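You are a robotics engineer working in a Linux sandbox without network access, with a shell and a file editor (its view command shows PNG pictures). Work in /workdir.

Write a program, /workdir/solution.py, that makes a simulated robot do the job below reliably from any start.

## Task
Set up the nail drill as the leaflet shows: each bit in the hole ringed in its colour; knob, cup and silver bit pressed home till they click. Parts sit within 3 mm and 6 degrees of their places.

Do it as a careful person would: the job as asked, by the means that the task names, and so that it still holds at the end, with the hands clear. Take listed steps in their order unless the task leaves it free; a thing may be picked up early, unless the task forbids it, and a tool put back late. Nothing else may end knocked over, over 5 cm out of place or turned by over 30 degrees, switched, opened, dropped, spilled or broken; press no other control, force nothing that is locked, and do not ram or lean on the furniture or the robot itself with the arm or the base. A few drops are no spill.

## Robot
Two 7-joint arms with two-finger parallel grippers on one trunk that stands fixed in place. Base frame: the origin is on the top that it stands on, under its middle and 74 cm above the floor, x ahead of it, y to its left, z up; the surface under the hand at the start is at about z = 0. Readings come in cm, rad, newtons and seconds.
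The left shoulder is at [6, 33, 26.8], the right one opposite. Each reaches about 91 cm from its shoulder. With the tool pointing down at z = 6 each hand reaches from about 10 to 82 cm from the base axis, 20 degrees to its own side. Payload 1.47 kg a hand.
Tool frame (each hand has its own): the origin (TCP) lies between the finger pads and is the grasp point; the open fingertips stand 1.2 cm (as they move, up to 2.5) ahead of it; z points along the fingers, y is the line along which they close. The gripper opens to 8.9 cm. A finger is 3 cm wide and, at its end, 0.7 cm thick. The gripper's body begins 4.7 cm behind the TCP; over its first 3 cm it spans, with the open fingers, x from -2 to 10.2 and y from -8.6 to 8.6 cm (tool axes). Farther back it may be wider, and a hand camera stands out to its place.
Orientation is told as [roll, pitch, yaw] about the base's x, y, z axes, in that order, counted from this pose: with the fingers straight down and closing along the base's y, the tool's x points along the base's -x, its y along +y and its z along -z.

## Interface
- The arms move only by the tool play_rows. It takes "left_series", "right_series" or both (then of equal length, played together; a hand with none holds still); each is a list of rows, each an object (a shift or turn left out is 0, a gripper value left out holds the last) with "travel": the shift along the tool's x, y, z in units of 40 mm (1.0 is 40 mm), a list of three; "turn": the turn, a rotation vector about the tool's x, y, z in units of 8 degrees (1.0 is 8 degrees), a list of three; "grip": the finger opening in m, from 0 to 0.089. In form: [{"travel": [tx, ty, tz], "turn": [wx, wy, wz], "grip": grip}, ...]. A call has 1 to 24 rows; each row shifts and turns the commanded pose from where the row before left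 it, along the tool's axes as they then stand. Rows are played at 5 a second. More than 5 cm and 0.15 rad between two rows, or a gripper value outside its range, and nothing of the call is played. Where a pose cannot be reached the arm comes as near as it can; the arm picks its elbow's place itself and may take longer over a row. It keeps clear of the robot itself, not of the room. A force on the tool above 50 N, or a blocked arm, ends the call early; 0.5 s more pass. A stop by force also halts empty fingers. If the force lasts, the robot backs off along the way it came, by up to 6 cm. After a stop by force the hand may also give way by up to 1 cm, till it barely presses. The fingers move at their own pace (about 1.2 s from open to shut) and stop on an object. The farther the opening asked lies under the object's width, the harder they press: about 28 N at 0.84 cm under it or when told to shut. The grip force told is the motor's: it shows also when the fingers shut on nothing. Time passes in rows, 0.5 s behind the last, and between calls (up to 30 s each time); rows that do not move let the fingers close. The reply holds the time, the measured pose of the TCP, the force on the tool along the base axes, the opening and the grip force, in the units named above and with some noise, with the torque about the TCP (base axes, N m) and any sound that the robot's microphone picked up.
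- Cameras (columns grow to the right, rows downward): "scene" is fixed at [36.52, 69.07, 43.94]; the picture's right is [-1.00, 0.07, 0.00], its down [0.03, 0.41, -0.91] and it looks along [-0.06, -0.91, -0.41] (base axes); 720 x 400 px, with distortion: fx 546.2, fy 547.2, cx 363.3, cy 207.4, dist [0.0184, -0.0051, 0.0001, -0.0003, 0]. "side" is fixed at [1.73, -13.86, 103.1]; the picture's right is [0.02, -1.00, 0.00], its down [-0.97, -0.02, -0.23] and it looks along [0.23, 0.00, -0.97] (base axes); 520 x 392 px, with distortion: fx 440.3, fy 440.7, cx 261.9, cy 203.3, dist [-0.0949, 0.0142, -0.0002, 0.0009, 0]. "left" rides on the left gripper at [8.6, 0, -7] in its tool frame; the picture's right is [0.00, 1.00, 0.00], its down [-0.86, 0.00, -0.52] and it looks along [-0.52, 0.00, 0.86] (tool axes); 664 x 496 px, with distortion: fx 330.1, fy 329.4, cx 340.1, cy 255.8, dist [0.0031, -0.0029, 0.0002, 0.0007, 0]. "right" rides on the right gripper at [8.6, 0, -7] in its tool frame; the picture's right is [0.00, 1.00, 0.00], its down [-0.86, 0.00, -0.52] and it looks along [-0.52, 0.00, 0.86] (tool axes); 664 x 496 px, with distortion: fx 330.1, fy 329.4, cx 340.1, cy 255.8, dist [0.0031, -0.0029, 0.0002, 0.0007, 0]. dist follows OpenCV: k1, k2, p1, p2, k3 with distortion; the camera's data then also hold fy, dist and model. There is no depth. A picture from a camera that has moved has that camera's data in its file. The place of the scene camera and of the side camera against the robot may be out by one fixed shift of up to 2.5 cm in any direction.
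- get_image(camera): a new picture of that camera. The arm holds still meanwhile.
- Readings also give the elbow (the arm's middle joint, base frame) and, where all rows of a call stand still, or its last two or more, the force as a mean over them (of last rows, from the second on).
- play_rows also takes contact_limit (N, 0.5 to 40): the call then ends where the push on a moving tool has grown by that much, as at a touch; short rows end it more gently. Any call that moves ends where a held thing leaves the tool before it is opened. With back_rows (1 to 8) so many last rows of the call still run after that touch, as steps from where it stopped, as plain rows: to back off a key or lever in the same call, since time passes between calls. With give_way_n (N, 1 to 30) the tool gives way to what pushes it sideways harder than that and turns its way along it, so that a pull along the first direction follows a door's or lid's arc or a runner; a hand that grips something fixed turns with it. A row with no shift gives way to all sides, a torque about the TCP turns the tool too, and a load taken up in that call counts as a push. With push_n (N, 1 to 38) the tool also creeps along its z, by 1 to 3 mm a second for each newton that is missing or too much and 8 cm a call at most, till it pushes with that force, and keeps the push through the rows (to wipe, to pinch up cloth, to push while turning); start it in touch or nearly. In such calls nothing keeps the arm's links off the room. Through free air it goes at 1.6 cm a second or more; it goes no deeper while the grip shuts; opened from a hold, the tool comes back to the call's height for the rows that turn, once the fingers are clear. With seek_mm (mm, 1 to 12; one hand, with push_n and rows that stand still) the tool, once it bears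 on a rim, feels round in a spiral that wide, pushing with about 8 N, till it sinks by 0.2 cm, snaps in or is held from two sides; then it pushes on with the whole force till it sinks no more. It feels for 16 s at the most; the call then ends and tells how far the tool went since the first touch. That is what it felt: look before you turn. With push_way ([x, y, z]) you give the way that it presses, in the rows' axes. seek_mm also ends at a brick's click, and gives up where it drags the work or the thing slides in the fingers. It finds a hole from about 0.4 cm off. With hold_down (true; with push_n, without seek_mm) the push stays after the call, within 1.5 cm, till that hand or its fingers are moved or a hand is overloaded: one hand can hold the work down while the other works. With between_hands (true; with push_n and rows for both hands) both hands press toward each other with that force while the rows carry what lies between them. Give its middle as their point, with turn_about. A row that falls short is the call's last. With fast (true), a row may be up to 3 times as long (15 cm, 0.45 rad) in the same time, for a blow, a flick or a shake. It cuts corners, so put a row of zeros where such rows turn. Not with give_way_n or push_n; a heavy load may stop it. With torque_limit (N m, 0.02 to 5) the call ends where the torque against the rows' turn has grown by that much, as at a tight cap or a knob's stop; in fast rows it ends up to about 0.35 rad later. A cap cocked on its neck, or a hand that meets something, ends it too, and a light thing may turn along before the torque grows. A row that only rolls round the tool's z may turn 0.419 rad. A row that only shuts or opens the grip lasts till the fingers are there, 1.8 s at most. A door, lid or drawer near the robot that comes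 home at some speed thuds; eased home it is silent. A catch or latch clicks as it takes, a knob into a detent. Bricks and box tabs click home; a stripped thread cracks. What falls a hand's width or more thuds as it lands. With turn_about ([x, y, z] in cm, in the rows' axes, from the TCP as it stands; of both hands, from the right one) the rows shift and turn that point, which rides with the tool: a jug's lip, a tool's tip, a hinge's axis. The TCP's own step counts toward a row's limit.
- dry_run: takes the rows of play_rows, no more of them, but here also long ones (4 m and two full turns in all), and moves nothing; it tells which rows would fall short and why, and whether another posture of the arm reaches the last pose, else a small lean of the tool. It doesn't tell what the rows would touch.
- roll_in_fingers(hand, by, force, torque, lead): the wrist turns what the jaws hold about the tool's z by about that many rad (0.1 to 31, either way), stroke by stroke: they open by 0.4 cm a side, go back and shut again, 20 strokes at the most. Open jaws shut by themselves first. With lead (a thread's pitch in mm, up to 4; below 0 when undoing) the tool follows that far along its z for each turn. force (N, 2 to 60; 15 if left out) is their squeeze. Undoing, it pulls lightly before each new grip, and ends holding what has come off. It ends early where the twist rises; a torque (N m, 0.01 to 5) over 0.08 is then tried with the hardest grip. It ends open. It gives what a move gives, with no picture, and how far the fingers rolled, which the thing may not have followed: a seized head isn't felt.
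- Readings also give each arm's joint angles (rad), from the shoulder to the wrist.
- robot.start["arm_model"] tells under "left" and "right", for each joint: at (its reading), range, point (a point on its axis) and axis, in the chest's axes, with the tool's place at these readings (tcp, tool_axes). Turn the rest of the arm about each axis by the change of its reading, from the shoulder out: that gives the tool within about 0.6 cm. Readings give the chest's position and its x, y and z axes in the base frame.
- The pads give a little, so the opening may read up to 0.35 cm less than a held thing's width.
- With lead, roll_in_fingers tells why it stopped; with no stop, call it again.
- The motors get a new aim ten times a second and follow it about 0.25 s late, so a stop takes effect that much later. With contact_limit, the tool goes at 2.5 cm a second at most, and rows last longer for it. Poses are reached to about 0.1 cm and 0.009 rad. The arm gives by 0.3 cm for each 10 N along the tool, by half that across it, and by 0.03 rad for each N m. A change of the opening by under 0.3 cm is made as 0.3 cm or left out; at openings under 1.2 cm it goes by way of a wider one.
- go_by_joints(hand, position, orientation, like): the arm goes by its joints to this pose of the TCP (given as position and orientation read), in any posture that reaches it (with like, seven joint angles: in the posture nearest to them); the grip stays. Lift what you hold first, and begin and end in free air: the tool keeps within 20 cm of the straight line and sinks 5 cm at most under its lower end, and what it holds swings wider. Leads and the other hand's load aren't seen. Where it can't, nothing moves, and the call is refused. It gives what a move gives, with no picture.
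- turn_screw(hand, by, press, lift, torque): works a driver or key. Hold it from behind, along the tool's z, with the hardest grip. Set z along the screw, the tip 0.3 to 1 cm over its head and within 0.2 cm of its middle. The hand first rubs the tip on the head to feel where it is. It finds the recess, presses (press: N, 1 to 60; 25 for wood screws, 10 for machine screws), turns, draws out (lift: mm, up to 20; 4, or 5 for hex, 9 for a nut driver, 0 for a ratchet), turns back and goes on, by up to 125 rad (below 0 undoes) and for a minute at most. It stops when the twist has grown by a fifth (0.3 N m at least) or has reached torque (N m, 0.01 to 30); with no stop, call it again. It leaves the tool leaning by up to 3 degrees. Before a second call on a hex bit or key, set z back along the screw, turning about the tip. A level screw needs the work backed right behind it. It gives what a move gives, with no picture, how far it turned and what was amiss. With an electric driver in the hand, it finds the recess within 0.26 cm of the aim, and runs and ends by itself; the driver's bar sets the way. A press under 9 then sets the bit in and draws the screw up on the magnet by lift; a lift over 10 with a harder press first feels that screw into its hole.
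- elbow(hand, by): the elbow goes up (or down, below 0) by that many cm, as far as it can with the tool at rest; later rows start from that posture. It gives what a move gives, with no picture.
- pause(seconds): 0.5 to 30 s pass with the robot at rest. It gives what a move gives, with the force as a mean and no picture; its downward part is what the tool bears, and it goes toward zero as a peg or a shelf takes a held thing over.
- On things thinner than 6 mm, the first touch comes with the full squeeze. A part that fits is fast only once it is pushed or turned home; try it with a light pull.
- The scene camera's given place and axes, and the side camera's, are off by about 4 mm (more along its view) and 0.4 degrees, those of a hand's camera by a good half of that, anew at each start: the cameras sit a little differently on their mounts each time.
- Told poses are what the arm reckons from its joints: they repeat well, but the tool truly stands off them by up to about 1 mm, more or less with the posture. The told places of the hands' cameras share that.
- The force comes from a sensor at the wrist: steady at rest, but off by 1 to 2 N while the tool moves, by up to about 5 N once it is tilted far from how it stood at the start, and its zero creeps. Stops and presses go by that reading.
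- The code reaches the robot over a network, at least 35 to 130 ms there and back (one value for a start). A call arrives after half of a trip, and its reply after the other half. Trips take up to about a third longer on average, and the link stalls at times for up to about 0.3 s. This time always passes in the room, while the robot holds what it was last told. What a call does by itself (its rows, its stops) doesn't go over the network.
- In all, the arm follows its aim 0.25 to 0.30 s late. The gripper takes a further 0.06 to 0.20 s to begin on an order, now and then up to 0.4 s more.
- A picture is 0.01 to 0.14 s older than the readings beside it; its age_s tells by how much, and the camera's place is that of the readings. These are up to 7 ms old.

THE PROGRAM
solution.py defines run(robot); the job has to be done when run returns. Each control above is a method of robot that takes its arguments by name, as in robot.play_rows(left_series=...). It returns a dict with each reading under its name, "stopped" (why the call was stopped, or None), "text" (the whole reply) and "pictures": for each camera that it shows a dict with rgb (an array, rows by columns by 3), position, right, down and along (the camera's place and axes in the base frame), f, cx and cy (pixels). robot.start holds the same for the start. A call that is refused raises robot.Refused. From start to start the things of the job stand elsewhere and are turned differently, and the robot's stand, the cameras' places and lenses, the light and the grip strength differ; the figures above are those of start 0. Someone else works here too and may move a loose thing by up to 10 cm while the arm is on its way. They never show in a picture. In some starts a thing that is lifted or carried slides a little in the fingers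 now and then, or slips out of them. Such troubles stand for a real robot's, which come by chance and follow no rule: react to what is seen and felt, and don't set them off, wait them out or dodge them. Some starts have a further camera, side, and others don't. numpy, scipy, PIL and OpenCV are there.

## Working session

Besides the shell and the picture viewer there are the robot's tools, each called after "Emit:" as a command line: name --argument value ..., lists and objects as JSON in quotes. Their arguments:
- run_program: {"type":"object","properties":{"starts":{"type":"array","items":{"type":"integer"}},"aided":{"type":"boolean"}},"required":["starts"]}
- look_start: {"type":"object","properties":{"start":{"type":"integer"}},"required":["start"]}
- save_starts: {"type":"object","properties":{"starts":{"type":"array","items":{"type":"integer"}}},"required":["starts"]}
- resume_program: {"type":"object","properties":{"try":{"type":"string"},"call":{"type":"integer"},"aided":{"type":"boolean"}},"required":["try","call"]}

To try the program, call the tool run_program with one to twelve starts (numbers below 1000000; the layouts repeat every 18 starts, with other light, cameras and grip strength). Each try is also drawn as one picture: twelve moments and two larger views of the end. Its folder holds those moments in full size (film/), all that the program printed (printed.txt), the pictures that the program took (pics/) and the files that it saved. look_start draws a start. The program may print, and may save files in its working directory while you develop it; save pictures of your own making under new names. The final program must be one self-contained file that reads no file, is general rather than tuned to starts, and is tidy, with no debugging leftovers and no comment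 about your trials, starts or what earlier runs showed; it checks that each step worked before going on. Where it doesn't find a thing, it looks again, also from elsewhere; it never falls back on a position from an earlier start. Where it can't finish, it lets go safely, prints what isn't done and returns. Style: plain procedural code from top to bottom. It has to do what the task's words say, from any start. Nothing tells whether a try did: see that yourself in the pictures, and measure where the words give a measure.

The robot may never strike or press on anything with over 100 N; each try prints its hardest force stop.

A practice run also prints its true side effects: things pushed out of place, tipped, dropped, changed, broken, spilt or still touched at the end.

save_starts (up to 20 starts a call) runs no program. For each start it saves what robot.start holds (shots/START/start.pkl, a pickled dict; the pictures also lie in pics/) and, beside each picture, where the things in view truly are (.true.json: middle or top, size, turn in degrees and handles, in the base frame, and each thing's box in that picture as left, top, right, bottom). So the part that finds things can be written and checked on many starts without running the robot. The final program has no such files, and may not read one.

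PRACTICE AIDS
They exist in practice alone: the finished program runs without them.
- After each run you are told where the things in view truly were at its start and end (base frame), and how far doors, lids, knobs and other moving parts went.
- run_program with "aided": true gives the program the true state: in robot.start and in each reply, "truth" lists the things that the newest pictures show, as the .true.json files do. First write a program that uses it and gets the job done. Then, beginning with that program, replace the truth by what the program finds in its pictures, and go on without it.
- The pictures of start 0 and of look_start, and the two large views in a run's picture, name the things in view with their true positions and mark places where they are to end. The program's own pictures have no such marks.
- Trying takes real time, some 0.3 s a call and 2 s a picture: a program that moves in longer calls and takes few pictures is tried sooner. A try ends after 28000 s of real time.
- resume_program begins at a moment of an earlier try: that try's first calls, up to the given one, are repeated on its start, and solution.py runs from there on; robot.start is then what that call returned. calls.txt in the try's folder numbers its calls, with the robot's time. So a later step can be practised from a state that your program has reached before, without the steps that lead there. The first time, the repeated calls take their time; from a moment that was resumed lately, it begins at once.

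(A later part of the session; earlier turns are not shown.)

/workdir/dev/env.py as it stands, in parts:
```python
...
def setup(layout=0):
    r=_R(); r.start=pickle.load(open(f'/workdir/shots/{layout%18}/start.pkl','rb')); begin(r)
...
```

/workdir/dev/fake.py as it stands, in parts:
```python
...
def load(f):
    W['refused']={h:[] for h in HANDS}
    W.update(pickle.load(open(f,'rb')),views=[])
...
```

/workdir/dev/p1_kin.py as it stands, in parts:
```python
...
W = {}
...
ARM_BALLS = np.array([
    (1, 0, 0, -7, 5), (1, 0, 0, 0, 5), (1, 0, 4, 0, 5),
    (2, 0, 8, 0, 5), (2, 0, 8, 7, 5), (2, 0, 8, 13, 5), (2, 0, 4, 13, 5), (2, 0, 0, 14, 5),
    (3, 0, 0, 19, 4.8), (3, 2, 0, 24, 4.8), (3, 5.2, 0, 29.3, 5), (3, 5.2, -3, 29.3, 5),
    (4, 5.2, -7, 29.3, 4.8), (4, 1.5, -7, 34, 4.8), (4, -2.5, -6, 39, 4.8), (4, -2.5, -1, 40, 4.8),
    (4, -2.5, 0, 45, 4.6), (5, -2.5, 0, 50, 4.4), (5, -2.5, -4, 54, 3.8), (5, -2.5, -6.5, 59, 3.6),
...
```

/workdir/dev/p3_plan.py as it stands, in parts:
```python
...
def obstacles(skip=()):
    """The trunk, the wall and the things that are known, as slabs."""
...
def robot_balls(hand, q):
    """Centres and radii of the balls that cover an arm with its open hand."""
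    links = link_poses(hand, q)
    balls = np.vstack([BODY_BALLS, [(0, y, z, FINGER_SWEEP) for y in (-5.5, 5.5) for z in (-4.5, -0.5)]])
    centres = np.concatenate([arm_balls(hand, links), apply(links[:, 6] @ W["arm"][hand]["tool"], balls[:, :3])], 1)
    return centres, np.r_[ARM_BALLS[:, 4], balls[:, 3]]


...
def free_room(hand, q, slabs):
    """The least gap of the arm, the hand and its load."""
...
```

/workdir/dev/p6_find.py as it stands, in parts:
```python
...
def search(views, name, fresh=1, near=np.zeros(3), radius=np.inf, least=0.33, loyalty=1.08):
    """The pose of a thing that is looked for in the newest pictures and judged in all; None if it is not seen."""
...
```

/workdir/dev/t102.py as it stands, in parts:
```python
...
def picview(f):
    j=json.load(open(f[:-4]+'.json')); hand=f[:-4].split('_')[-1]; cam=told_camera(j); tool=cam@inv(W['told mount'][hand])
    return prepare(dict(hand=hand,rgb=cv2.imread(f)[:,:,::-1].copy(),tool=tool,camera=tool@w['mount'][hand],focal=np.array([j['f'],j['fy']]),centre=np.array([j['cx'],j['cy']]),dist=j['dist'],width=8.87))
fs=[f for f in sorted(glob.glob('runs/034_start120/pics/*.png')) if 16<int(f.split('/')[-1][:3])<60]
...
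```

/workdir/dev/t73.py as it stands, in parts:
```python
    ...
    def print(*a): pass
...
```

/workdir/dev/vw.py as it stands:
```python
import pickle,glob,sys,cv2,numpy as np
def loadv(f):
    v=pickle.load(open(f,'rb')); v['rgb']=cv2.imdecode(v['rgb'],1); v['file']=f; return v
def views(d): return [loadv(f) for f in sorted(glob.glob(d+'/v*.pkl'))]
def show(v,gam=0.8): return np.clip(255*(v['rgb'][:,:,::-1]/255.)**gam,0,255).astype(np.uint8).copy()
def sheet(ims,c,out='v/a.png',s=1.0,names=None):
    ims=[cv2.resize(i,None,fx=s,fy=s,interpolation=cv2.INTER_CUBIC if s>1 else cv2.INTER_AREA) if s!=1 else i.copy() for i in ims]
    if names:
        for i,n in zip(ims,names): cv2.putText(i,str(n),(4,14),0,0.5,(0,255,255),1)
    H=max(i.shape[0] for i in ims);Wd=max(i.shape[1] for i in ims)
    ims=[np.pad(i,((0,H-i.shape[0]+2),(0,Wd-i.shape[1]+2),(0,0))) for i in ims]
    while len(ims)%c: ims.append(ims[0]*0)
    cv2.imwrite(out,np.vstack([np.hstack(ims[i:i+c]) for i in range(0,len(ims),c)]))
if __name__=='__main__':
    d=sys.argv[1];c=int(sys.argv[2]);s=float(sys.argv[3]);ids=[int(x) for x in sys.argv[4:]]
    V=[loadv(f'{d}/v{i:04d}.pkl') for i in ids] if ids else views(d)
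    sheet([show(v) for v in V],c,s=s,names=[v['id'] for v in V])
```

```bash
cd /workdir; awk -F'[][ ]+' '$2<=135' runs/036_start120/log.txt | grep "go_b\|REFUSED" | cut -c1-220
```

```text
[  15   30.0    51 cpu  15]     go_b r 0  [36.43, -24.03, 37.57] F [-0.6, 0.5, 0.4] w 8.87 g 0.1  dq0.03 q[ 0.1 -0.3  0.8  2.2 -0.8  1.9 -2.2]  
[  16   32.3    55 cpu  15]     go_b r 0  [30.34, -23.88, 45.26] F [-0.5, 0.0, 0.7] w 8.83 g 0.0  dq0.01 q[-0.3 -0.9  0.1  2.2  0.5  1.7 -1.1]  
[  17   33.5    56 cpu  15]     go_b r 0  [30.41, -23.84, 38.17] F [-0.6, 0.3, 0.4] w 8.87 g 0.1  dq0.03 q[-0.2 -1.   0.1  2.4  0.5  1.6 -1.2]  
[  19   35.6    59 cpu  15]     go_b l 0  [14.0, 6.36, 36.41] F [0.1, 0.9, 0.7] w 8.87 g 0.0  dq0.00 q[ 0.6 -0.4  0.6  1.9  0.1  1.9 -2.4]  
[  20   37.8    62 cpu  15]     go_b l 0  [33.51, 13.04, 38.14] F [0.0, -1.6, 0.0] w 8.87 g 0.0  dq0.06 q[-0.4 -0.9  0.4  2.4  0.9  1.5 -1.3]  
[  21   39.0    63 cpu  15]     go_b l 0  [30.22, 23.85, 38.47] F [0.0, -1.0, 0.1] w 8.87 g 0.1  dq0.03 q[-0.3 -1.   0.1  2.4  0.5  1.6 -1.2]  
[  23   40.7    66 cpu  16]     go_b r 0  [38.32, -18.96, 37.65] F [-0.6, 0.0, 0.5] w 8.87 g 0.0  dq0.01 q[-0.1 -0.9  0.3  2.5  0.5  1.  -0.7]  
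[  25   42.4    70 cpu  16]     go_b l 0  [38.23, 18.95, 37.89] F [-0.4, -0.7, 0.5] w 8.87 g 0.1  dq0.01 q[-0.1 -1.   0.3  2.5  0.5  1.  -0.7]  
[  27   48.4    80 cpu  20]     go_b l 0  [29.96, 35.0, 42.03] F [-0.2, -0.2, 0.1] w 8.87 g 0.1  dq0.00 q[-0.9 -0.8  0.4  2.1  0.3  1.8 -1.3]  
[  28   50.1    83 cpu  20]     go_b r 0  [21.94, -50.0, 38.04] F [-0.8, 0.5, 0.5] w 8.87 g 0.1  dq0.03 q[-0.8 -0.8 -0.   2.3 -0.   1.7 -0.8]  
[  29   71.2   123 cpu  39]     go_b l 0  [31.43, 14.92, 24.97] F [1.0, 1.1, 0.5] w 8.87 g 0.1  dq0.07 q[-0.8 -0.8  1.3  2.1  0.3  1.7 -1.2]  
[  30   74.1   127 cpu  39]     go_b l 0  [27.71, -0.1, 17.57] F [0.4, 0.4, 0.1] w 8.87 g 0.1  dq0.06 q[ 0.9  0.1  0.1  2.  -0.   1.4 -1. ]  
[  32   77.6   132 cpu  40]     go_b l 0  [31.47, 14.93, 24.95] F [0.9, 1.3, 0.4] w 8.87 g 0.0  dq0.07 q[-0.8 -0.8  1.3  2.1  0.3  1.7 -1.2]  
[  33   82.1   136 cpu  40]     go_b l 0  [27.17, 10.48, 17.47] F [0.8, -1.4, -0.5] w 8.87 g 0.1  dq0.02 q[-0.2 -0.7  0.7  2.7  0.8  1.2  2.1]  
[  35   92.4   152 cpu  45]     go_b l 0  [29.98, 35.02, 42.02] F [-0.3, -0.4, 0.2] w 8.87 g 0.0  dq0.01 q[-0.9 -0.8  0.4  2.1  0.3  1.8 -1.3]  
[  36   95.0   155 cpu  45]     go_b r 0  [55.84, -45.62, 36.55] F [-0.6, 0.3, 0.7] w 8.87 g 0.0  dq0.04 q[-0.3 -0.   0.1  1.7  0.   1.3 -0.5]  
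[  37   97.5   157 cpu  45]     go_b r 0  [77.48, -10.77, 18.14] F [-0.6, 0.4, 0.4] w 8.87 g 0.1  dq0.01 q[ 0.2  0.8  0.1  1.2  0.1  0.8 -0.3]  
[  40  102.7   164 cpu  46]     go_b r 0  [30.63, 23.75, 7.85] F [-0.7, 0.6, 0.7] w 6.55 g 0.1  dq0.03 q[ 1.2  0.5  0.   1.9 -0.   0.5  0.1]  
[  42  105.7   169 cpu  47]     go_b r 0  [52.12, -24.62, 28.37] F [-0.7, 0.5, 0.9] w 6.55 g 0.1  dq0.02 q[ 0.2 -0.1 -0.   2.1 -0.   1.1 -0.4]  
[  43  107.8   172 cpu  47]     go_b r 0  [21.88, -50.07, 38.03] F [-0.8, 0.4, 0.3] w 6.55 g 0.1  dq0.00 q[-0.8 -0.8 -0.   2.3 -0.   1.7 -0.8]  
[  45  111.5   175 cpu  48]     go_b l 0  [31.41, 14.89, 24.98] F [0.6, 1.0, 0.2] w 6.59 g 0.0  dq0.07 q[-0.8 -0.8  1.3  2.1  0.3  1.7 -1.2]  
[  46  113.7   178 cpu  48]     go_b l 0  [45.73, -0.2, 32.45] F [0.3, -2.1, -0.1] w 6.59 g 0.0  dq0.04 q[-0.1 -0.4  0.7  2.4  1.5  0.5 -1.1]  
[  47  116.0   180 cpu  48]     go_b l 0  [25.52, 28.6, 7.87] F [-0.1, 0.3, 0.4] w 6.59 g 0.0  dq0.09 q[ 0.4 -0.1  0.2  2.7  2.7 -0.6 -1. ]  
[  49  118.1   184 cpu  48]     go_b l 0  [24.5, 29.73, 7.89] F [-0.1, 0.5, 0.7] w 6.59 g 0.0  dq0.07 q[ 0.4 -0.1  0.2  2.8  2.7 -0.6 -1. ]  
[  55  128.8   200 cpu  50]     go_b l 0  [27.01, 20.22, 14.93] F [-0.1, 0.5, -0.7] w 5.0 g 28.0  dq0.07 q[ 0.5 -0.1  0.4  2.4  2.8 -0.9 -0.8]  
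[  55  128.8   200 cpu  50]    REFUSED go_by_joints it found no way there; nothing moved [ 0.57 -0.01  0.08  2.53  1.73 -0.2  -0.4 ]
[  56  130.3   203 cpu  50]     go_b l 0  [40.12, 20.36, 14.09] F [-0.3, 0.7, -0.3] w 5.0 g 27.2  dq0.10 q[ 0.5 -0.   0.3  2.5  2.3 -0.6 -0.6]  
[  57  131.8   206 cpu  50]     go_b l 0  [47.35, 17.11, 13.07] F [-0.2, -0.3, -0.3] w 5.0 g 27.3  dq0.20 q[ 0.4 -0.   0.3  2.5  1.7 -0.2 -0.4]  
[  57  131.8   207 cpu  50]    REFUSED go_by_joints it found no way there; nothing moved [ 0.81  0.24 -0.18  2.12 -0.21  0.59  0.8 ]
[  57  131.8   208 cpu  50]    REFUSED go_by_joints it found no way there; nothing moved [ 0.65  0.15 -0.01  2.27  0.5   0.3   0.36]
[  58  133.8   211 cpu  50]     go_b l 0  [51.3, 4.64, 15.92] F [-0.4, -1.1, -1.0] w 5.0 g 27.5  dq0.13 q[0.4 0.1 0.2 2.4 1.  0.1 0.1]  
[  59  135.2   214 cpu  50]     go_b l 0  [50.22, 0.1, 15.07] F [0.1, -1.4, -0.8] w 5.0 g 28.0  dq0.02 q[0.6 0.1 0.  2.3 0.5 0.3 0.4]  
[  60  136.9   217 cpu  50]     go_b l 0  [50.73, 2.31, 12.93] F [-0.5, 0.0, -0.8] w 5.0 g 27.7  dq0.01 q[ 0.8  0.2 -0.2  2.1 -0.2  0.6  0.8]  
[  61  141.6   225 cpu  51]     go_b r 0  [56.53, -13.73, 11.53] F [-0.9, 0.3, 0.9] w 6.55 g 0.0  dq0.03 q[-0.1  0.8  0.   1.5  1.   1.6  2.4]  
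[  77  163.5   270 cpu  53]     go_b r 0  [21.91, -50.03, 38.06] F [-0.5, 0.4, 0.7] w 6.55 g 0.1  dq0.00 q[-0.8 -0.8 -0.   2.3 -0.   1.7 -0.8]  
[  78  165.5   273 cpu  54]     go_b l 0  [54.66, 2.38, 19.72] F [0.7, -0.4, -0.2] w 5.68 g 0.0  dq0.02 q[0.5 0.6 0.  1.3 0.1 1.5 0.5]  
[  81  172.0   281 cpu  54]     go_b l 0  [16.46, -6.81, 7.1] F [2.3, 0.6, 0.2] w 2.75 g 0.0  dq0.01 q[ 0.8  0.8  0.3  1.6  0.2  1.7 -2.7]  
[  87  183.0   296 cpu  55]     go_b l 0  [42.15, -1.43, 16.36] F [1.3, 0.8, 0.2] w 1.2 g 28.0  dq0.05 q[ 0.8  0.8 -0.   1.1 -0.   1.9 -1.4]  
[  88  184.6   299 cpu  55]     go_b l 0  [51.14, -1.04, 15.31] F [0.5, 1.8, 0.8] w 1.2 g 27.8  dq0.02 q[ 0.9  0.8 -0.2  1.2 -0.3  1.6 -0.8]  
[  89  188.8   306 cpu  56]     go_b r 0  [44.82, -35.36, 16.52] F [-0.7, 0.5, 1.9] w 6.55 g 0.0  dq0.06 q[ 1.1 -0.4 -0.7  2.8 -1.8  1.2  1. ]  
[  90  190.6   309 cpu  56]     go_b r 0  [29.37, -25.47, 25.26] F [-0.2, 0.3, 1.0] w 6.55 g 0.1  dq0.08 q[ 1.5 -0.4 -0.2  2.7 -0.9  1.9  1.2]  
[  91  192.3   311 cpu  56]     go_b r 0  [34.69, 2.24, 21.11] F [-0.9, -0.1, 1.2] w 6.55 g 0.1  dq0.17 q[ 1.4  0.  -0.1  2.6 -1.7  1.3  1.2]  
[  92  193.5   312 cpu  56]     go_b r 0  [33.64, 1.02, 14.88] F [-0.6, 0.3, 1.3] w 6.55 g 0.1  dq0.15 q[ 1.4  0.  -0.1  2.6 -1.7  1.1  1.2]  
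[ 107  211.8   346 cpu  61]     go_b r 0  [29.36, -25.5, 25.33] F [-0.7, 0.7, 1.5] w 6.55 g 0.0  dq0.07 q[ 1.5 -0.4 -0.2  2.7 -0.9  1.9  1.2]  
[ 108  213.2   347 cpu  61]     go_b r 0  [20.22, -32.45, 18.03] F [-0.3, 0.7, 1.2] w 6.55 g 0.0  dq0.05 q[ 1.1 -0.5 -0.1  2.8 -0.5  1.7  0.7]  
[ 109  216.1   351 cpu  61]     go_b r 0  [21.92, -50.01, 38.11] F [-0.5, 0.4, 0.9] w 6.55 g 0.0  dq0.00 q[-0.8 -0.8 -0.   2.3 -0.   1.7 -0.8]  
[ 111  218.2   353 cpu  61]     go_b l 0  [51.11, -1.07, 20.9] F [1.0, 1.7, 0.7] w 2.68 g 0.1  dq0.01 q[ 0.9  0.8 -0.2  1.  -0.3  1.8 -0.8]  
[ 112  221.1   356 cpu  61]     go_b l 0  [22.08, -7.46, 7.18] F [2.3, 1.1, 0.3] w 2.68 g 0.2  dq0.01 q[ 0.6  0.9  0.7  1.5 -0.1  1.7 -2.6]  
[ 118  233.1   373 cpu  61]     go_b l 0  [45.3, -1.13, 15.3] F [1.0, 1.9, 0.7] w 1.12 g 27.8  dq0.02 q[ 0.8  0.6  0.1  1.4 -0.4  1.6 -0.6]  
[ 119  240.5   388 cpu  66]     go_b r 0  [32.64, -33.73, 15.07] F [-0.1, -0.1, 1.5] w 6.55 g 0.0  dq0.04 q[ 0.8 -0.9 -0.6  2.9 -0.9  1.1 -0.2]  
[ 120  242.3   390 cpu  66]     go_b r 0  [23.72, -6.04, 11.92] F [-0.5, -0.1, 1.3] w 6.55 g 0.0  dq0.02 q[ 1.4 -0.4 -0.1  2.9 -1.2  0.8  0.7]  
[ 121  243.9   393 cpu  66]     go_b r 0  [29.81, 2.1, 18.38] F [-0.9, 0.0, 1.6] w 6.55 g 0.0  dq0.01 q[ 1.4 -0.2 -0.1  2.6 -1.2  1.   0. ]  
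```

```bash
cd /workdir; sed -i "s/dist=j\['dist'\],width=8.87))/dist=j['dist'],width=8.87,q=dict(w['park'])))/" dev/t102.py; python dev/t102.py; cat > solution.py <<'E'
def run(robot):
    print(robot.start["stopped"], robot.start["text"])
E
```

```text
runs/036_start120 46.0 {'left': array([-0.852, -0.831,  0.372,  2.079,  0.284,  1.848, -1.299]), 'right': array([-0.789, -0.805, -0.019,  2.255, -0.009,  1.686, -0.803])}
runs/036_start120 46.0
runs/036_start138 46.0 {'left': array([-0.85 , -0.827,  0.375,  2.077,  0.281,  1.847, -1.299]), 'right': array([-0.785, -0.801, -0.019,  2.255, -0.01 ,  1.688, -0.798])}
runs/036_start138 46.0
runs/036_start156 46.0 {'left': array([-0.848, -0.829,  0.372,  2.079,  0.284,  1.848, -1.3  ]), 'right': array([-0.787, -0.808, -0.023,  2.258, -0.007,  1.684, -0.801])}
runs/036_start156 46.0
runs/034_start120/pics/022_right.png [ 33. -20.  48.] 39.96449232853212
runs/034_start120/pics/027_left.png [33. 20. 48.] 46.0
runs/034_start120/pics/029_right.png [ 40. -16.  48.] 46.0
runs/034_start120/pics/032_left.png [40. 16. 48.] 46.0
runs/034_start120/pics/039_left.png [ 26. -10.  22.] 46.0
runs/034_start120/pics/043_left.png [24. 20. 22.] 46.0
runs/034_start120/pics/048_right.png [80. -6. 27.] 46.0
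runs/034_start120/pics/052_right.png [33. 29. 17.] 46.0
park max y 41.50847169428851 [33.807 38.908 46.482]
start max y 46.44228053132869 [ 8.223 41.642 56.098] {'left': array([ 0.695, -0.246, -0.244,  2.087, -0.061,  1.293, -2.669]), 'right': array([ 1.443, -0.408, -0.862,  2.073, -0.314,  1.353, -2.449])} [43.31 16.27 29.86]
```

Emit:
resume_program --try "034_start120" --call 139

```text
start 120: the program ran to its end; ended at 302 s after 0 calls; force stops 0; side effects: drill green is still touched; picture: runs/039_start120/film.png
truly, at the start (base frame, cm): bit block middle [30.8, 24.3, 1.7], turned 64.0 degrees; green bullet bit middle [26.5, 5.2, 3.0], turned -177.0 degrees; yellow barrel bit middle [16.9, 4.7, 2.8], turned -177.0 degrees; pink cone bit middle [32.9, 5.6, 2.8], turned -177.0 degrees; blue ball bit middle [20.5, -5.7, 0.4], turned 43.0 degrees; white flame bit middle [29.7, 5.4, 2.8], turned -177.0 degrees; red drum bit middle [14.3, -5.2, 0.6], turned 53.0 degrees; wire brush middle [36.0, 5.7, 3.7], turned -177.0 degrees; orange sanding sleeve middle [69.3, 10.1, 1.0], turned 86.0 degrees; orange sanding sleeve middle [67.2, -23.8, 1.0], turned 92.0 degrees; purple sanding sleeve middle [58.4, 19.3, 1.0], turned -110.0 degrees; purple sanding sleeve middle [49.1, -10.6, 1.0], turned 94.0 degrees; clear hood middle [40.9, -23.4, 2.8], turned -12.0 degrees; drill handpiece middle [85.0, 7.9, 1.8], turned 88.0 degrees; speed knob middle [47.6, 14.2, 0.9], turned 119.0 degrees; charging cup middle [77.7, 15.4, 1.8], turned 176.0 degrees
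truly, at the end (base frame, cm): bit block middle [51.2, 2.5, 6.1], turned 0.0 degrees; green bullet bit middle [45.4, 4.0, 13.3], turned -113.0 degrees; yellow barrel bit middle [16.9, 4.7, 2.8], turned -177.0 degrees; pink cone bit middle [32.9, 5.6, 2.8], turned -177.0 degrees; blue ball bit middle [45.4, 1.0, 6.8], turned 178.0 degrees; white flame bit middle [29.7, 5.4, 2.8], turned -177.0 degrees; red drum bit middle [51.2, 1.0, 6.8], turned -173.0 degrees; wire brush middle [36.0, 5.7, 3.7], turned -177.0 degrees; orange sanding sleeve middle [69.3, 10.1, 1.0], turned 86.0 degrees; orange sanding sleeve middle [67.2, -23.8, 1.0], turned 92.0 degrees; purple sanding sleeve middle [58.4, 19.3, 1.0], turned -110.0 degrees; purple sanding sleeve middle [49.1, -10.6, 1.0], turned 94.0 degrees; clear hood middle [40.9, -23.4, 2.8], turned -12.0 degrees; drill handpiece middle [85.0, 7.9, 1.8], turned 88.0 degrees; speed knob middle [47.6, 14.2, 0.9], turned 119.0 degrees; charging cup middle [77.7, 15.4, 1.8], turned 176.0 degrees
stopped (left hand): the arm was blocked (forearm on something outside); the commanded pose is now the measured one clock: 302.3
left_position: [28.81, 23.25, 39.62]
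left_orientation: [1.078, -1.211, -0.461]
left_contact_force: [0.6, 2.5, 2.5]
left_wrist_torque: [-0.27, 0.3, -0.24]
left_width: 1.77
left_gripper_force: 0.0
left_joint angles: [0.38, -1.236, 0.771, 2.766, -0.693, 1.278, -1.88]
left_elbow: [-19.89, 39.4, 40.01]
right_position: [45.44, 4.01, 16.11]
right_orientation: [0.002, -0.002, -1.976]
right_contact_force: [-0.5, 0.5, 1.5]
right_wrist_torque: [-0.08, -0.08, 0.0]
right_width: 1.01
right_gripper_force: 27.3
right_joint angles: [0.749, 0.3, 0.007, 1.857, -0.005, 0.986, -0.408]
right_elbow: [15.99, -23.69, 53.31]
the left forearm leant on something, up to 57 N
chest position: [-0.0, -0.0, 26.8]
chest axes: [[1.0, 0.0, 0.0], [0.0, 1.0, 0.0], [0.0, 0.0, 1.0]]
stops so far: 1
stopped (left hand): the arm was blocked (forearm on something outside); the commanded pose is now the measured one
```

```bash
cd /workdir; cp bak/final1.py solution.py
```

```text
(no output)
```

```bash
cd /workdir; cat > dev/t103.py <<'E'
exec(open('/workdir/dev/env.py').read())
setup(12)
w=pickle.load(open('runs/036_start120/c0135.pkl','rb')); W.update(w)
q=np.array([0.38, -1.236, 0.771, 2.766, -0.693, 1.278, -1.88])
c,r=robot_balls('left',q)
for i in range(len(ARM_BALLS)): print(int(ARM_BALLS[i,0]),c[0,i],round(c[0,i,1]+r[i],1))
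W['q']['right']=np.array([0.749, 0.3, 0.007, 1.857, -0.005, 0.986, -0.408])
print(free_room('left',q,obstacles()))
E
python dev/t103.py; cat > solution.py <<'E'
def run(robot):
    print(robot.start["stopped"], robot.start["text"])
E
```

```text
1 [ 6.  33.  19.8] 38.0
1 [ 6.  33.  26.8] 38.0
1 [ 4.516 29.285 26.8  ] 34.3
2 [ 3.033 25.571 26.799] 30.6
2 [-3.107 28.022 29.099] 33.0
2 [-8.37  30.124 31.071] 35.1
2 [-6.886 33.838 31.071] 38.8
2 [-6.28  37.903 31.4  ] 42.9
3 [-10.667  39.652  33.042] 44.5
3 [-15.132  39.934  36.039] 44.7
3 [-19.908  39.439  39.948] 44.4
3 [-18.472  41.183  41.923] 46.2
4 [-16.589  43.446  44.631] 48.2
4 [-14.149  38.595  47.14 ] 43.4
4 [-12.055  32.818  49.198] 37.6
4 [-13.646  29.317  45.85 ] 34.1
4 [-10.118  25.759  44.906] 30.4
5 [-6.111 22.782 44.617] 27.2
5 [-2.349 20.771 48.331] 24.6
5 [ 2.006 18.026 50.51 ] 21.6
5 [ 5.543 15.301 49.76 ] 19.5
6 [ 4.714 14.673 43.85 ] 19.3
6 [ 7.112 11.471 43.813] 16.1
6 [ 7.3    7.109 44.197] 11.5
6 [10.453  9.479 43.53 ] 13.9
6 [13.606 11.848 42.863] 16.2
[-3.246]
```

Emit:
resume_program --try "034_start120" --call 138

```text
start 120: the program ran to its end; ended at 300 s after 0 calls; force stops 0; side effects: drill green is still touched; picture: runs/040_start120/film.png
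truly, at the start (base frame, cm): bit block middle [30.8, 24.3, 1.7], turned 64.0 degrees; green bullet bit middle [26.5, 5.2, 3.0], turned -177.0 degrees; yellow barrel bit middle [16.9, 4.7, 2.8], turned -177.0 degrees; pink cone bit middle [32.9, 5.6, 2.8], turned -177.0 degrees; blue ball bit middle [20.5, -5.7, 0.4], turned 43.0 degrees; white flame bit middle [29.7, 5.4, 2.8], turned -177.0 degrees; red drum bit middle [14.3, -5.2, 0.6], turned 53.0 degrees; wire brush middle [36.0, 5.7, 3.7], turned -177.0 degrees; orange sanding sleeve middle [69.3, 10.1, 1.0], turned 86.0 degrees; orange sanding sleeve middle [67.2, -23.8, 1.0], turned 92.0 degrees; purple sanding sleeve middle [58.4, 19.3, 1.0], turned -110.0 degrees; purple sanding sleeve middle [49.1, -10.6, 1.0], turned 94.0 degrees; clear hood middle [40.9, -23.4, 2.8], turned -12.0 degrees; drill handpiece middle [85.0, 7.9, 1.8], turned 88.0 degrees; speed knob middle [47.6, 14.2, 0.9], turned 119.0 degrees; charging cup middle [77.7, 15.4, 1.8], turned 176.0 degrees
truly, at the end (base frame, cm): bit block middle [51.2, 2.5, 6.1], turned 0.0 degrees; green bullet bit middle [45.4, 4.0, 13.3], turned -113.0 degrees; yellow barrel bit middle [16.9, 4.7, 2.8], turned -177.0 degrees; pink cone bit middle [32.9, 5.6, 2.8], turned -177.0 degrees; blue ball bit middle [45.4, 1.0, 6.8], turned 178.0 degrees; white flame bit middle [29.7, 5.4, 2.8], turned -177.0 degrees; red drum bit middle [51.2, 1.0, 6.8], turned -173.0 degrees; wire brush middle [36.0, 5.7, 3.7], turned -177.0 degrees; orange sanding sleeve middle [69.3, 10.1, 1.0], turned 86.0 degrees; orange sanding sleeve middle [67.2, -23.8, 1.0], turned 92.0 degrees; purple sanding sleeve middle [58.4, 19.3, 1.0], turned -110.0 degrees; purple sanding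 sleeve middle [49.1, -10.6, 1.0], turned 94.0 degrees; clear hood middle [40.9, -23.4, 2.8], turned -12.0 degrees; drill handpiece middle [85.0, 7.9, 1.8], turned 88.0 degrees; speed knob middle [47.6, 14.2, 0.9], turned 119.0 degrees; charging cup middle [77.7, 15.4, 1.8], turned 176.0 degrees
None clock: 299.7
left_position: [30.26, 25.02, 37.32]
left_orientation: [-0.283, -0.731, 1.306]
left_contact_force: [0.1, 2.0, 1.5]
left_wrist_torque: [-0.34, 0.11, -0.12]
left_width: 1.77
left_gripper_force: 0.0
left_joint angles: [-0.272, -1.264, 0.698, 2.496, 0.014, 1.358, -1.806]
left_elbow: [-18.79, 22.6, 39.51]
right_position: [45.43, 4.01, 16.11]
right_orientation: [0.002, 0.0, -1.976]
right_contact_force: [-0.3, 0.4, 1.5]
right_wrist_torque: [-0.06, -0.04, 0.0]
right_width: 1.01
right_gripper_force: 27.3
right_joint angles: [0.749, 0.298, 0.007, 1.857, -0.005, 0.986, -0.408]
right_elbow: [15.99, -23.69, 53.31]
chest position: [-0.0, -0.0, 26.8]
chest axes: [[1.0, 0.0, 0.0], [0.0, 1.0, 0.0], [0.0, 0.0, 1.0]]
```

```bash
cd /workdir; cp bak/final1.py solution.py
```

```text
(no output)
```

```bash
cd /workdir; cat > dev/t104.py <<'E'
import re,glob,numpy as np
R=[]
for f in sorted(glob.glob('runs/0[23]*_start*/log.txt')):
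    prev={}
    for l in open(f):
        m=re.search(r'\[ *(\d+) .*go_b (\w) 0 +(\[.*?\]) F.* dq([\d.]+) q\[(.*?)\]',l)
        if m:
            q=np.array(m[5].replace('-',' -').split(),float)
            if 'STOP' not in l: R.append((float(m[4]),f[5:-8],int(m[1]),m[2],q,prev.get(m[2]),m[3]))
            prev[m[2]]=q
d=np.array([r[0] for r in R]); print(len(d),[(t,int((d>t).sum())) for t in (0.05,0.1,0.15,0.2,0.3,0.4,0.5,0.7)])
for r in sorted(R,key=lambda r:-r[0])[:45]: print(*r)
Q=np.array([r[4] for r in R])
for j,b in ((1,np.arange(-1.6,1.6,0.3)),(3,np.arange(0.6,3.2,0.3)),(5,np.arange(-1.5,3,0.4)),(2,np.arange(-2,2,0.4))):
    print('joint',j+1)
    for a,c in zip(b,b[1:]):
        k=(Q[:,j]>=a)&(Q[:,j]<c)
        if k.sum()>3: print(f'  {a:.1f} n={k.sum()} p50 {np.median(d[k]):.2f} p95 {np.percentile(d[k],95):.2f} max {d[k].max():.2f}')
E
python dev/t104.py; python - <<'E'
import pickle
s=pickle.load(open('/workdir/shots/12/start.pkl','rb'))
print(s['arm_model']['left']['range'])
E
```

```text
10481 [(0.05, 1784), (0.1, 590), (0.15, 311), (0.2, 231), (0.3, 190), (0.4, 170), (0.5, 154), (0.7, 119)]
4.25 031_start55 147 r [ 0.1 -1.  -0.2  2.7  2.2  1.8 -1.1] [ 1.4 -1.4 -0.5  2.5 -1.8 -1.   1.7] [24.31, -19.02, 68.66]
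4.11 029_start36 780 r [ 1.  -1.1 -0.3  2.2 -2.8 -0.3 -2.3] [ 2.1 -1.  -0.2  2.   1.7 -1.2 -1.9] [30.22, -11.92, 61.61]
3.74 027_start56 1283 l [ 0.6 -0.9  0.3  2.3  2.4 -1.2 -1.8] [-1.1 -0.7  0.   2.7  0.1  1.1  2. ] [26.36, 27.88, 46.92]
3.59 029_start51 586 r [ 2.5 -1.   0.2  2.6 -2.4 -1.1 -2.4] [ 2.2 -0.9 -0.3  2.8  0.4  1.5  1.3] [-18.16, -39.35, 32.91]
3.58 029_start36 764 r [ 0.  -1.1  0.   2.9 -0.8 -1.3 -0.4] [ 1.4 -0.9  0.   2.7  2.9 -0.4  1.7] [20.23, -11.75, 61.84]
3.47 024_start62 508 r [ 0.3 -1.1 -0.3  2.6 -1.6 -1.1 -2.7] [ 1.9 -1.2  0.1  2.5  2.  -0.9 -0.1] [17.28, -15.17, 60.46]
3.44 027_start56 1284 l [-0.1 -0.9 -0.3  2.3 -1.4 -1.   2.6] [ 0.6 -0.9  0.3  2.3  2.4 -1.2 -1.8] [28.75, 23.16, 71.14]
3.4 031_start54 688 l [ 0.7 -0.9  0.1  2.5  2.  -0.5  2.9] [ 1.3 -0.6  0.   2.6 -1.   0.4 -1. ] [38.4, 21.42, 51.02]
3.33 030_start103 78 l [ 1.5 -0.8  0.3  1.9  2.2 -1.1  1.9] [ 1.3 -0.5 -0.8  2.  -1.3  1.6 -0.4] [15.74, 8.67, 64.22]
3.26 030_start102 94 r [-0.3 -0.8 -0.4  2.7 -1.8 -1.1  1.7] [-0.8 -0.8 -0.   2.3 -0.   1.7 -0.8] [33.61, -28.54, 46.74]
3.23 027_start52 158 l [ 0.6 -1.2 -0.1  2.8 -1.7 -1.   2.3] [ 2.6 -1.   0.1  2.7  1.8 -1.2 -1.1] [5.9, 6.16, 51.3]
3.19 029_start40 321 r [ 2.2 -0.9  0.4  1.8  2.6 -1.3  0.9] [ 2.1 -0.4  1.6  2.3 -0.7  2.  -1.8] [-4.66, -18.98, 60.51]
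3.17 031_start60 808 r [ 1.6 -0.3 -1.1  2.  -2.4 -1.6 -0.7] [-0.8 -0.8 -0.   2.3 -0.   1.7 -0.8] [19.99, -13.33, 43.4]
3.16 027_start56 1165 r [ 1.2 -1.2  0.2  2.3 -2.9 -1.5  1. ] [ 2.2 -0.5  0.3  2.5 -0.1  1.1 -1.5] [-0.6, -21.96, 39.95]
3.16 036_start156 98 r [ 2.6 -1.1  0.   1.9  0.   3.   2.4] [-0.8 -0.8 -0.   2.3 -0.   1.7 -0.8] [16.26, -39.69, 49.59]
3.11 029_start40 363 l [ 1.6 -1.4  1.   2.6  2.6 -1.  -0.2] [ 1.8 -1.3  0.6  2.7 -0.7  1.6  2.1] [-2.28, 18.42, 45.67]
3.08 028_start31 391 r [-1.6 -0.9 -0.5  1.9 -0.7  2.8  0.8] [ 1.  -0.9 -0.   1.8  0.1  2.5 -1.4] [-10.26, -22.81, 48.01]
3.04 029_start51 469 r [ 1.5 -0.9  0.3  1.9 -3.  -1.4  0.4] [ 2.  -0.9  0.4  2.4  0.3  1.5 -2.6] [-5.25, -19.13, 48.5]
2.99 031_start55 432 r [ 1.5  1.1  3.1  2.7 -1.2  2.8 -0.3] [ 0.8 -1.3  0.3  2.6 -0.2  1.4  0.5] [-7.13, -19.81, 45.19]
2.94 031_start60 662 r [ 1.9 -1.   0.1  2.  -2.7 -1.5  0.8] [ 2.4 -1.1  0.2  2.4  0.3  1.5 -2.1] [-11.1, -28.05, 50.17]
2.93 029_start51 527 l [ 0.2 -0.6 -0.   1.7 -2.3 -1.4  0.5] [ 0.4 -0.4 -0.   2.6  0.3  1.2 -2.3] [23.49, 11.36, 58.86]
2.91 030_start103 75 l [ 0.9  0.2 -1.8  1.7 -1.6  2.2  0.5] [ 1.8 -0.7 -1.6  1.4  1.   2.1 -1.1] [11.24, 70.03, 65.29]
2.89 027_start56 1326 l [-0.3 -1.  -0.   2.1 -2.3 -1.2  2.6] [-0.9 -0.8  0.   2.3  0.   1.7  2.3] [24.24, 18.84, 55.29]
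2.89 029_start51 787 r [ 1.4 -0.9  0.   2.1 -2.8 -1.3 -0.4] [ 1.3 -0.8 -0.   2.4 -0.2  1.3 -2. ] [0.04, -14.41, 44.52]
2.88 031_start55 150 l [-0.1 -0.8  0.3  1.9 -2.9 -1.4  0.7] [-0.8 -0.8 -0.   2.3 -0.   1.7 -0.8] [24.19, 19.41, 49.26]
2.82 031_start60 815 r [ 1.3 -0.7  0.1  1.9 -2.8 -1.3 -0.2] [ 2.5 -0.9  0.4  2.4 -0.4  1.6 -2.6] [0.78, -10.99, 47.9]
2.81 031_start60 651 r [ 1.  -0.9  0.   1.7 -2.7 -1.4  0.7] [ 0.7 -0.9 -0.   2.2  0.   1.2 -2.2] [2.96, -16.15, 58.02]
2.8 029_start36 262 r [ 2.7 -1.1  0.5  2.3  2.7 -1.3 -2.8] [ 1.3 -1.2  0.   2.6  0.1  1.4 -1.5] [-6.86, -26.7, 42.86]
2.78 029_start51 796 r [-0.2 -1.   0.1  2.1 -1.   2.9  0.3] [ 2.5 -0.9  0.1  2.4  0.1  1.5 -2.4] [-7.58, -39.32, 52.67]
2.76 027_start31 494 l [-0.4 -1.  -0.1  1.9 -2.4 -1.5  1.2] [-0.8 -0.8 -0.   2.3 -0.   1.7 -0.8] [17.73, 23.99, 58.28]
2.73 023_start41 170 l [ 2.1 -1.   0.2  2.  -2.9 -1.1  1.7] [ 2.4 -0.5  0.1  2.5 -0.2  1.2 -1.3] [-12.95, 21.67, 50.17]
2.68 031_start61 236 r [ 1.1 -1.2  0.4  2.2 -2.4 -1.4  0.6] [ 0.6 -1.1  0.2  2.4  0.1  1.5 -1.3] [-14.32, -18.61, 39.91]
2.64 027_start56 1312 r [ 1.7 -1.   0.3  2.2 -2.7 -1.2  1.2] [ 0.7 -1.1 -0.3  2.9  0.   1.3 -0.7] [-13.42, -19.78, 42.01]
2.61 031_start63 82 l [ 2.2  0.5  3.1  2.3 -2.3  2.9 -2.3] [ 2.5 -1.   0.3  2.4 -0.4  1.2 -2.6] [-1.34, 43.52, 68.33]
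2.59 031_start54 421 l [-0.4  0.3 -0.4  1.4 -1.7 -1.3 -0.3] [-1.3  0.   0.9  2.2  0.1  1.1 -2.2] [58.92, 42.93, 52.53]
2.55 027_start56 1160 r [ 2.1  0.7  3.   1.9 -0.4  2.8  0.9] [ 1.5 -1.1  0.1  2.2 -0.3  1.9 -0.6] [-1.6, -37.15, 51.26]
2.5 020_start9 300 r [-1.9 -0.4 -1.1  1.5  1.5  2.6  0.7] [ 0.4 -1.3  0.3  1.5 -0.8  2.   2.3] [-7.53, -38.6, 71.52]
2.5 031_start61 231 r [ 0.7 -0.9  0.1  2.2 -2.7 -1.2  1.1] [-0.8 -0.8 -0.   2.3 -0.   1.7 -0.8] [9.77, -11.28, 43.53]
2.46 024_start62 334 r [ 1.2 -1.2  0.3  2.  -2.9 -1.1  1.2] [ 0.6 -1.   0.2  2.5 -0.3  1.4 -1.8] [-4.47, -15.53, 55.94]
2.42 030_start100 323 l [ 0.9 -0.8  0.1  2.  -2.8 -0.7  0.5] [ 1.5 -0.4 -0.   2.7 -1.1  0.8 -1.2] [13.35, 1.01, 54.62]
2.41 024_start62 339 r [ 1.3  0.7  3.   2.  -1.8  2.2 -0.8] [ 2.2 -0.5  0.3  2.5 -0.1  1.1 -1.4] [-23.74, -28.73, 69.93]
2.41 027_start77 587 r [ 0.9 -1.4 -1.9  2.7 -0.   1.1 -2.7] [-0.6  0.4 -0.1  2.4 -1.8 -0.9 -1. ] [32.47, -27.15, 16.92]
2.4 029_start51 21 l [ 1.6 -1.   0.4  1.9 -0.9  2.4 -1. ] [-0.1 -0.9  0.1  1.9  0.1  1.8 -2.8] [12.14, 33.27, 60.5]
2.39 023_start41 164 l [ 0.5 -1.1 -0.2  2.  -2.4 -1.3  1.1] [-0.8 -0.8 -0.   2.3 -0.   1.7 -0.8] [9.88, 17.24, 59.17]
2.37 027_start77 583 r [ 1.1 -1.3 -1.8  2.8  0.2  0.8 -2.8] [-0.5  0.5 -0.   2.5 -1.7 -0.8 -1. ] [32.81, -20.22, 16.88]
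joint 2
  -1.6 n=72 p50 0.04 p95 1.33 max 3.11
  -1.3 n=185 p50 0.04 p95 2.39 max 4.11
  -1.0 n=2093 p50 0.01 p95 0.07 max 4.25
  -0.7 n=1588 p50 0.02 p95 0.09 max 2.93
  -0.4 n=2174 p50 0.02 p95 0.10 max 3.17
  -0.1 n=1871 p50 0.04 p95 0.18 max 2.91
  0.2 n=1366 p50 0.02 p95 0.06 max 2.61
  0.5 n=717 p50 0.01 p95 0.05 max 2.55
  0.8 n=248 p50 0.01 p95 0.05 max 0.11
  1.1 n=146 p50 0.02 p95 0.07 max 2.99
joint 4
  0.6 n=32 p50 0.03 p95 0.09 max 0.12
  0.9 n=299 p50 0.02 p95 0.40 max 0.82
  1.2 n=389 p50 0.02 p95 0.06 max 2.59
  1.5 n=761 p50 0.02 p95 0.09 max 2.93
  1.8 n=1390 p50 0.02 p95 0.13 max 3.33
  2.1 n=3490 p50 0.01 p95 0.11 max 4.11
  2.4 n=2837 p50 0.02 p95 0.11 max 3.59
  2.7 n=1221 p50 0.02 p95 0.10 max 4.25
joint 6
  -1.5 n=248 p50 0.03 p95 2.79 max 3.74
  -1.1 n=340 p50 0.04 p95 2.11 max 3.59
  -0.7 n=439 p50 0.03 p95 0.17 max 3.40
  -0.3 n=160 p50 0.05 p95 0.17 max 4.11
  0.1 n=532 p50 0.02 p95 0.12 max 1.56
  0.5 n=1308 p50 0.02 p95 0.11 max 2.37
  0.9 n=2722 p50 0.02 p95 0.10 max 2.41
  1.3 n=2175 p50 0.02 p95 0.10 max 1.70
  1.7 n=2298 p50 0.01 p95 0.07 max 4.25
  2.1 n=179 p50 0.03 p95 0.96 max 2.91
  2.5 n=55 p50 0.04 p95 2.51 max 3.08
joint 3
  -2.0 n=99 p50 0.09 p95 0.81 max 2.91
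  -1.6 n=72 p50 0.03 p95 0.15 max 0.74
  -1.2 n=165 p50 0.03 p95 0.59 max 3.17
  -0.8 n=272 p50 0.03 p95 0.24 max 3.08
  -0.4 n=1646 p50 0.03 p95 0.14 max 4.25
  -0.0 n=6895 p50 0.01 p95 0.09 max 3.74
  0.4 n=756 p50 0.02 p95 0.12 max 3.19
  0.8 n=362 p50 0.02 p95 0.08 max 3.11
  1.2 n=155 p50 0.02 p95 0.13 max 1.98
[[-3.05433, 3.05433], [-2.02458, 2.05949], [-3.05433, 3.05433], [-0.05236, 3.15905], [-3.05433, 3.05433], [-1.65806, 3.10669], [-3.05433, 3.05433]]
```

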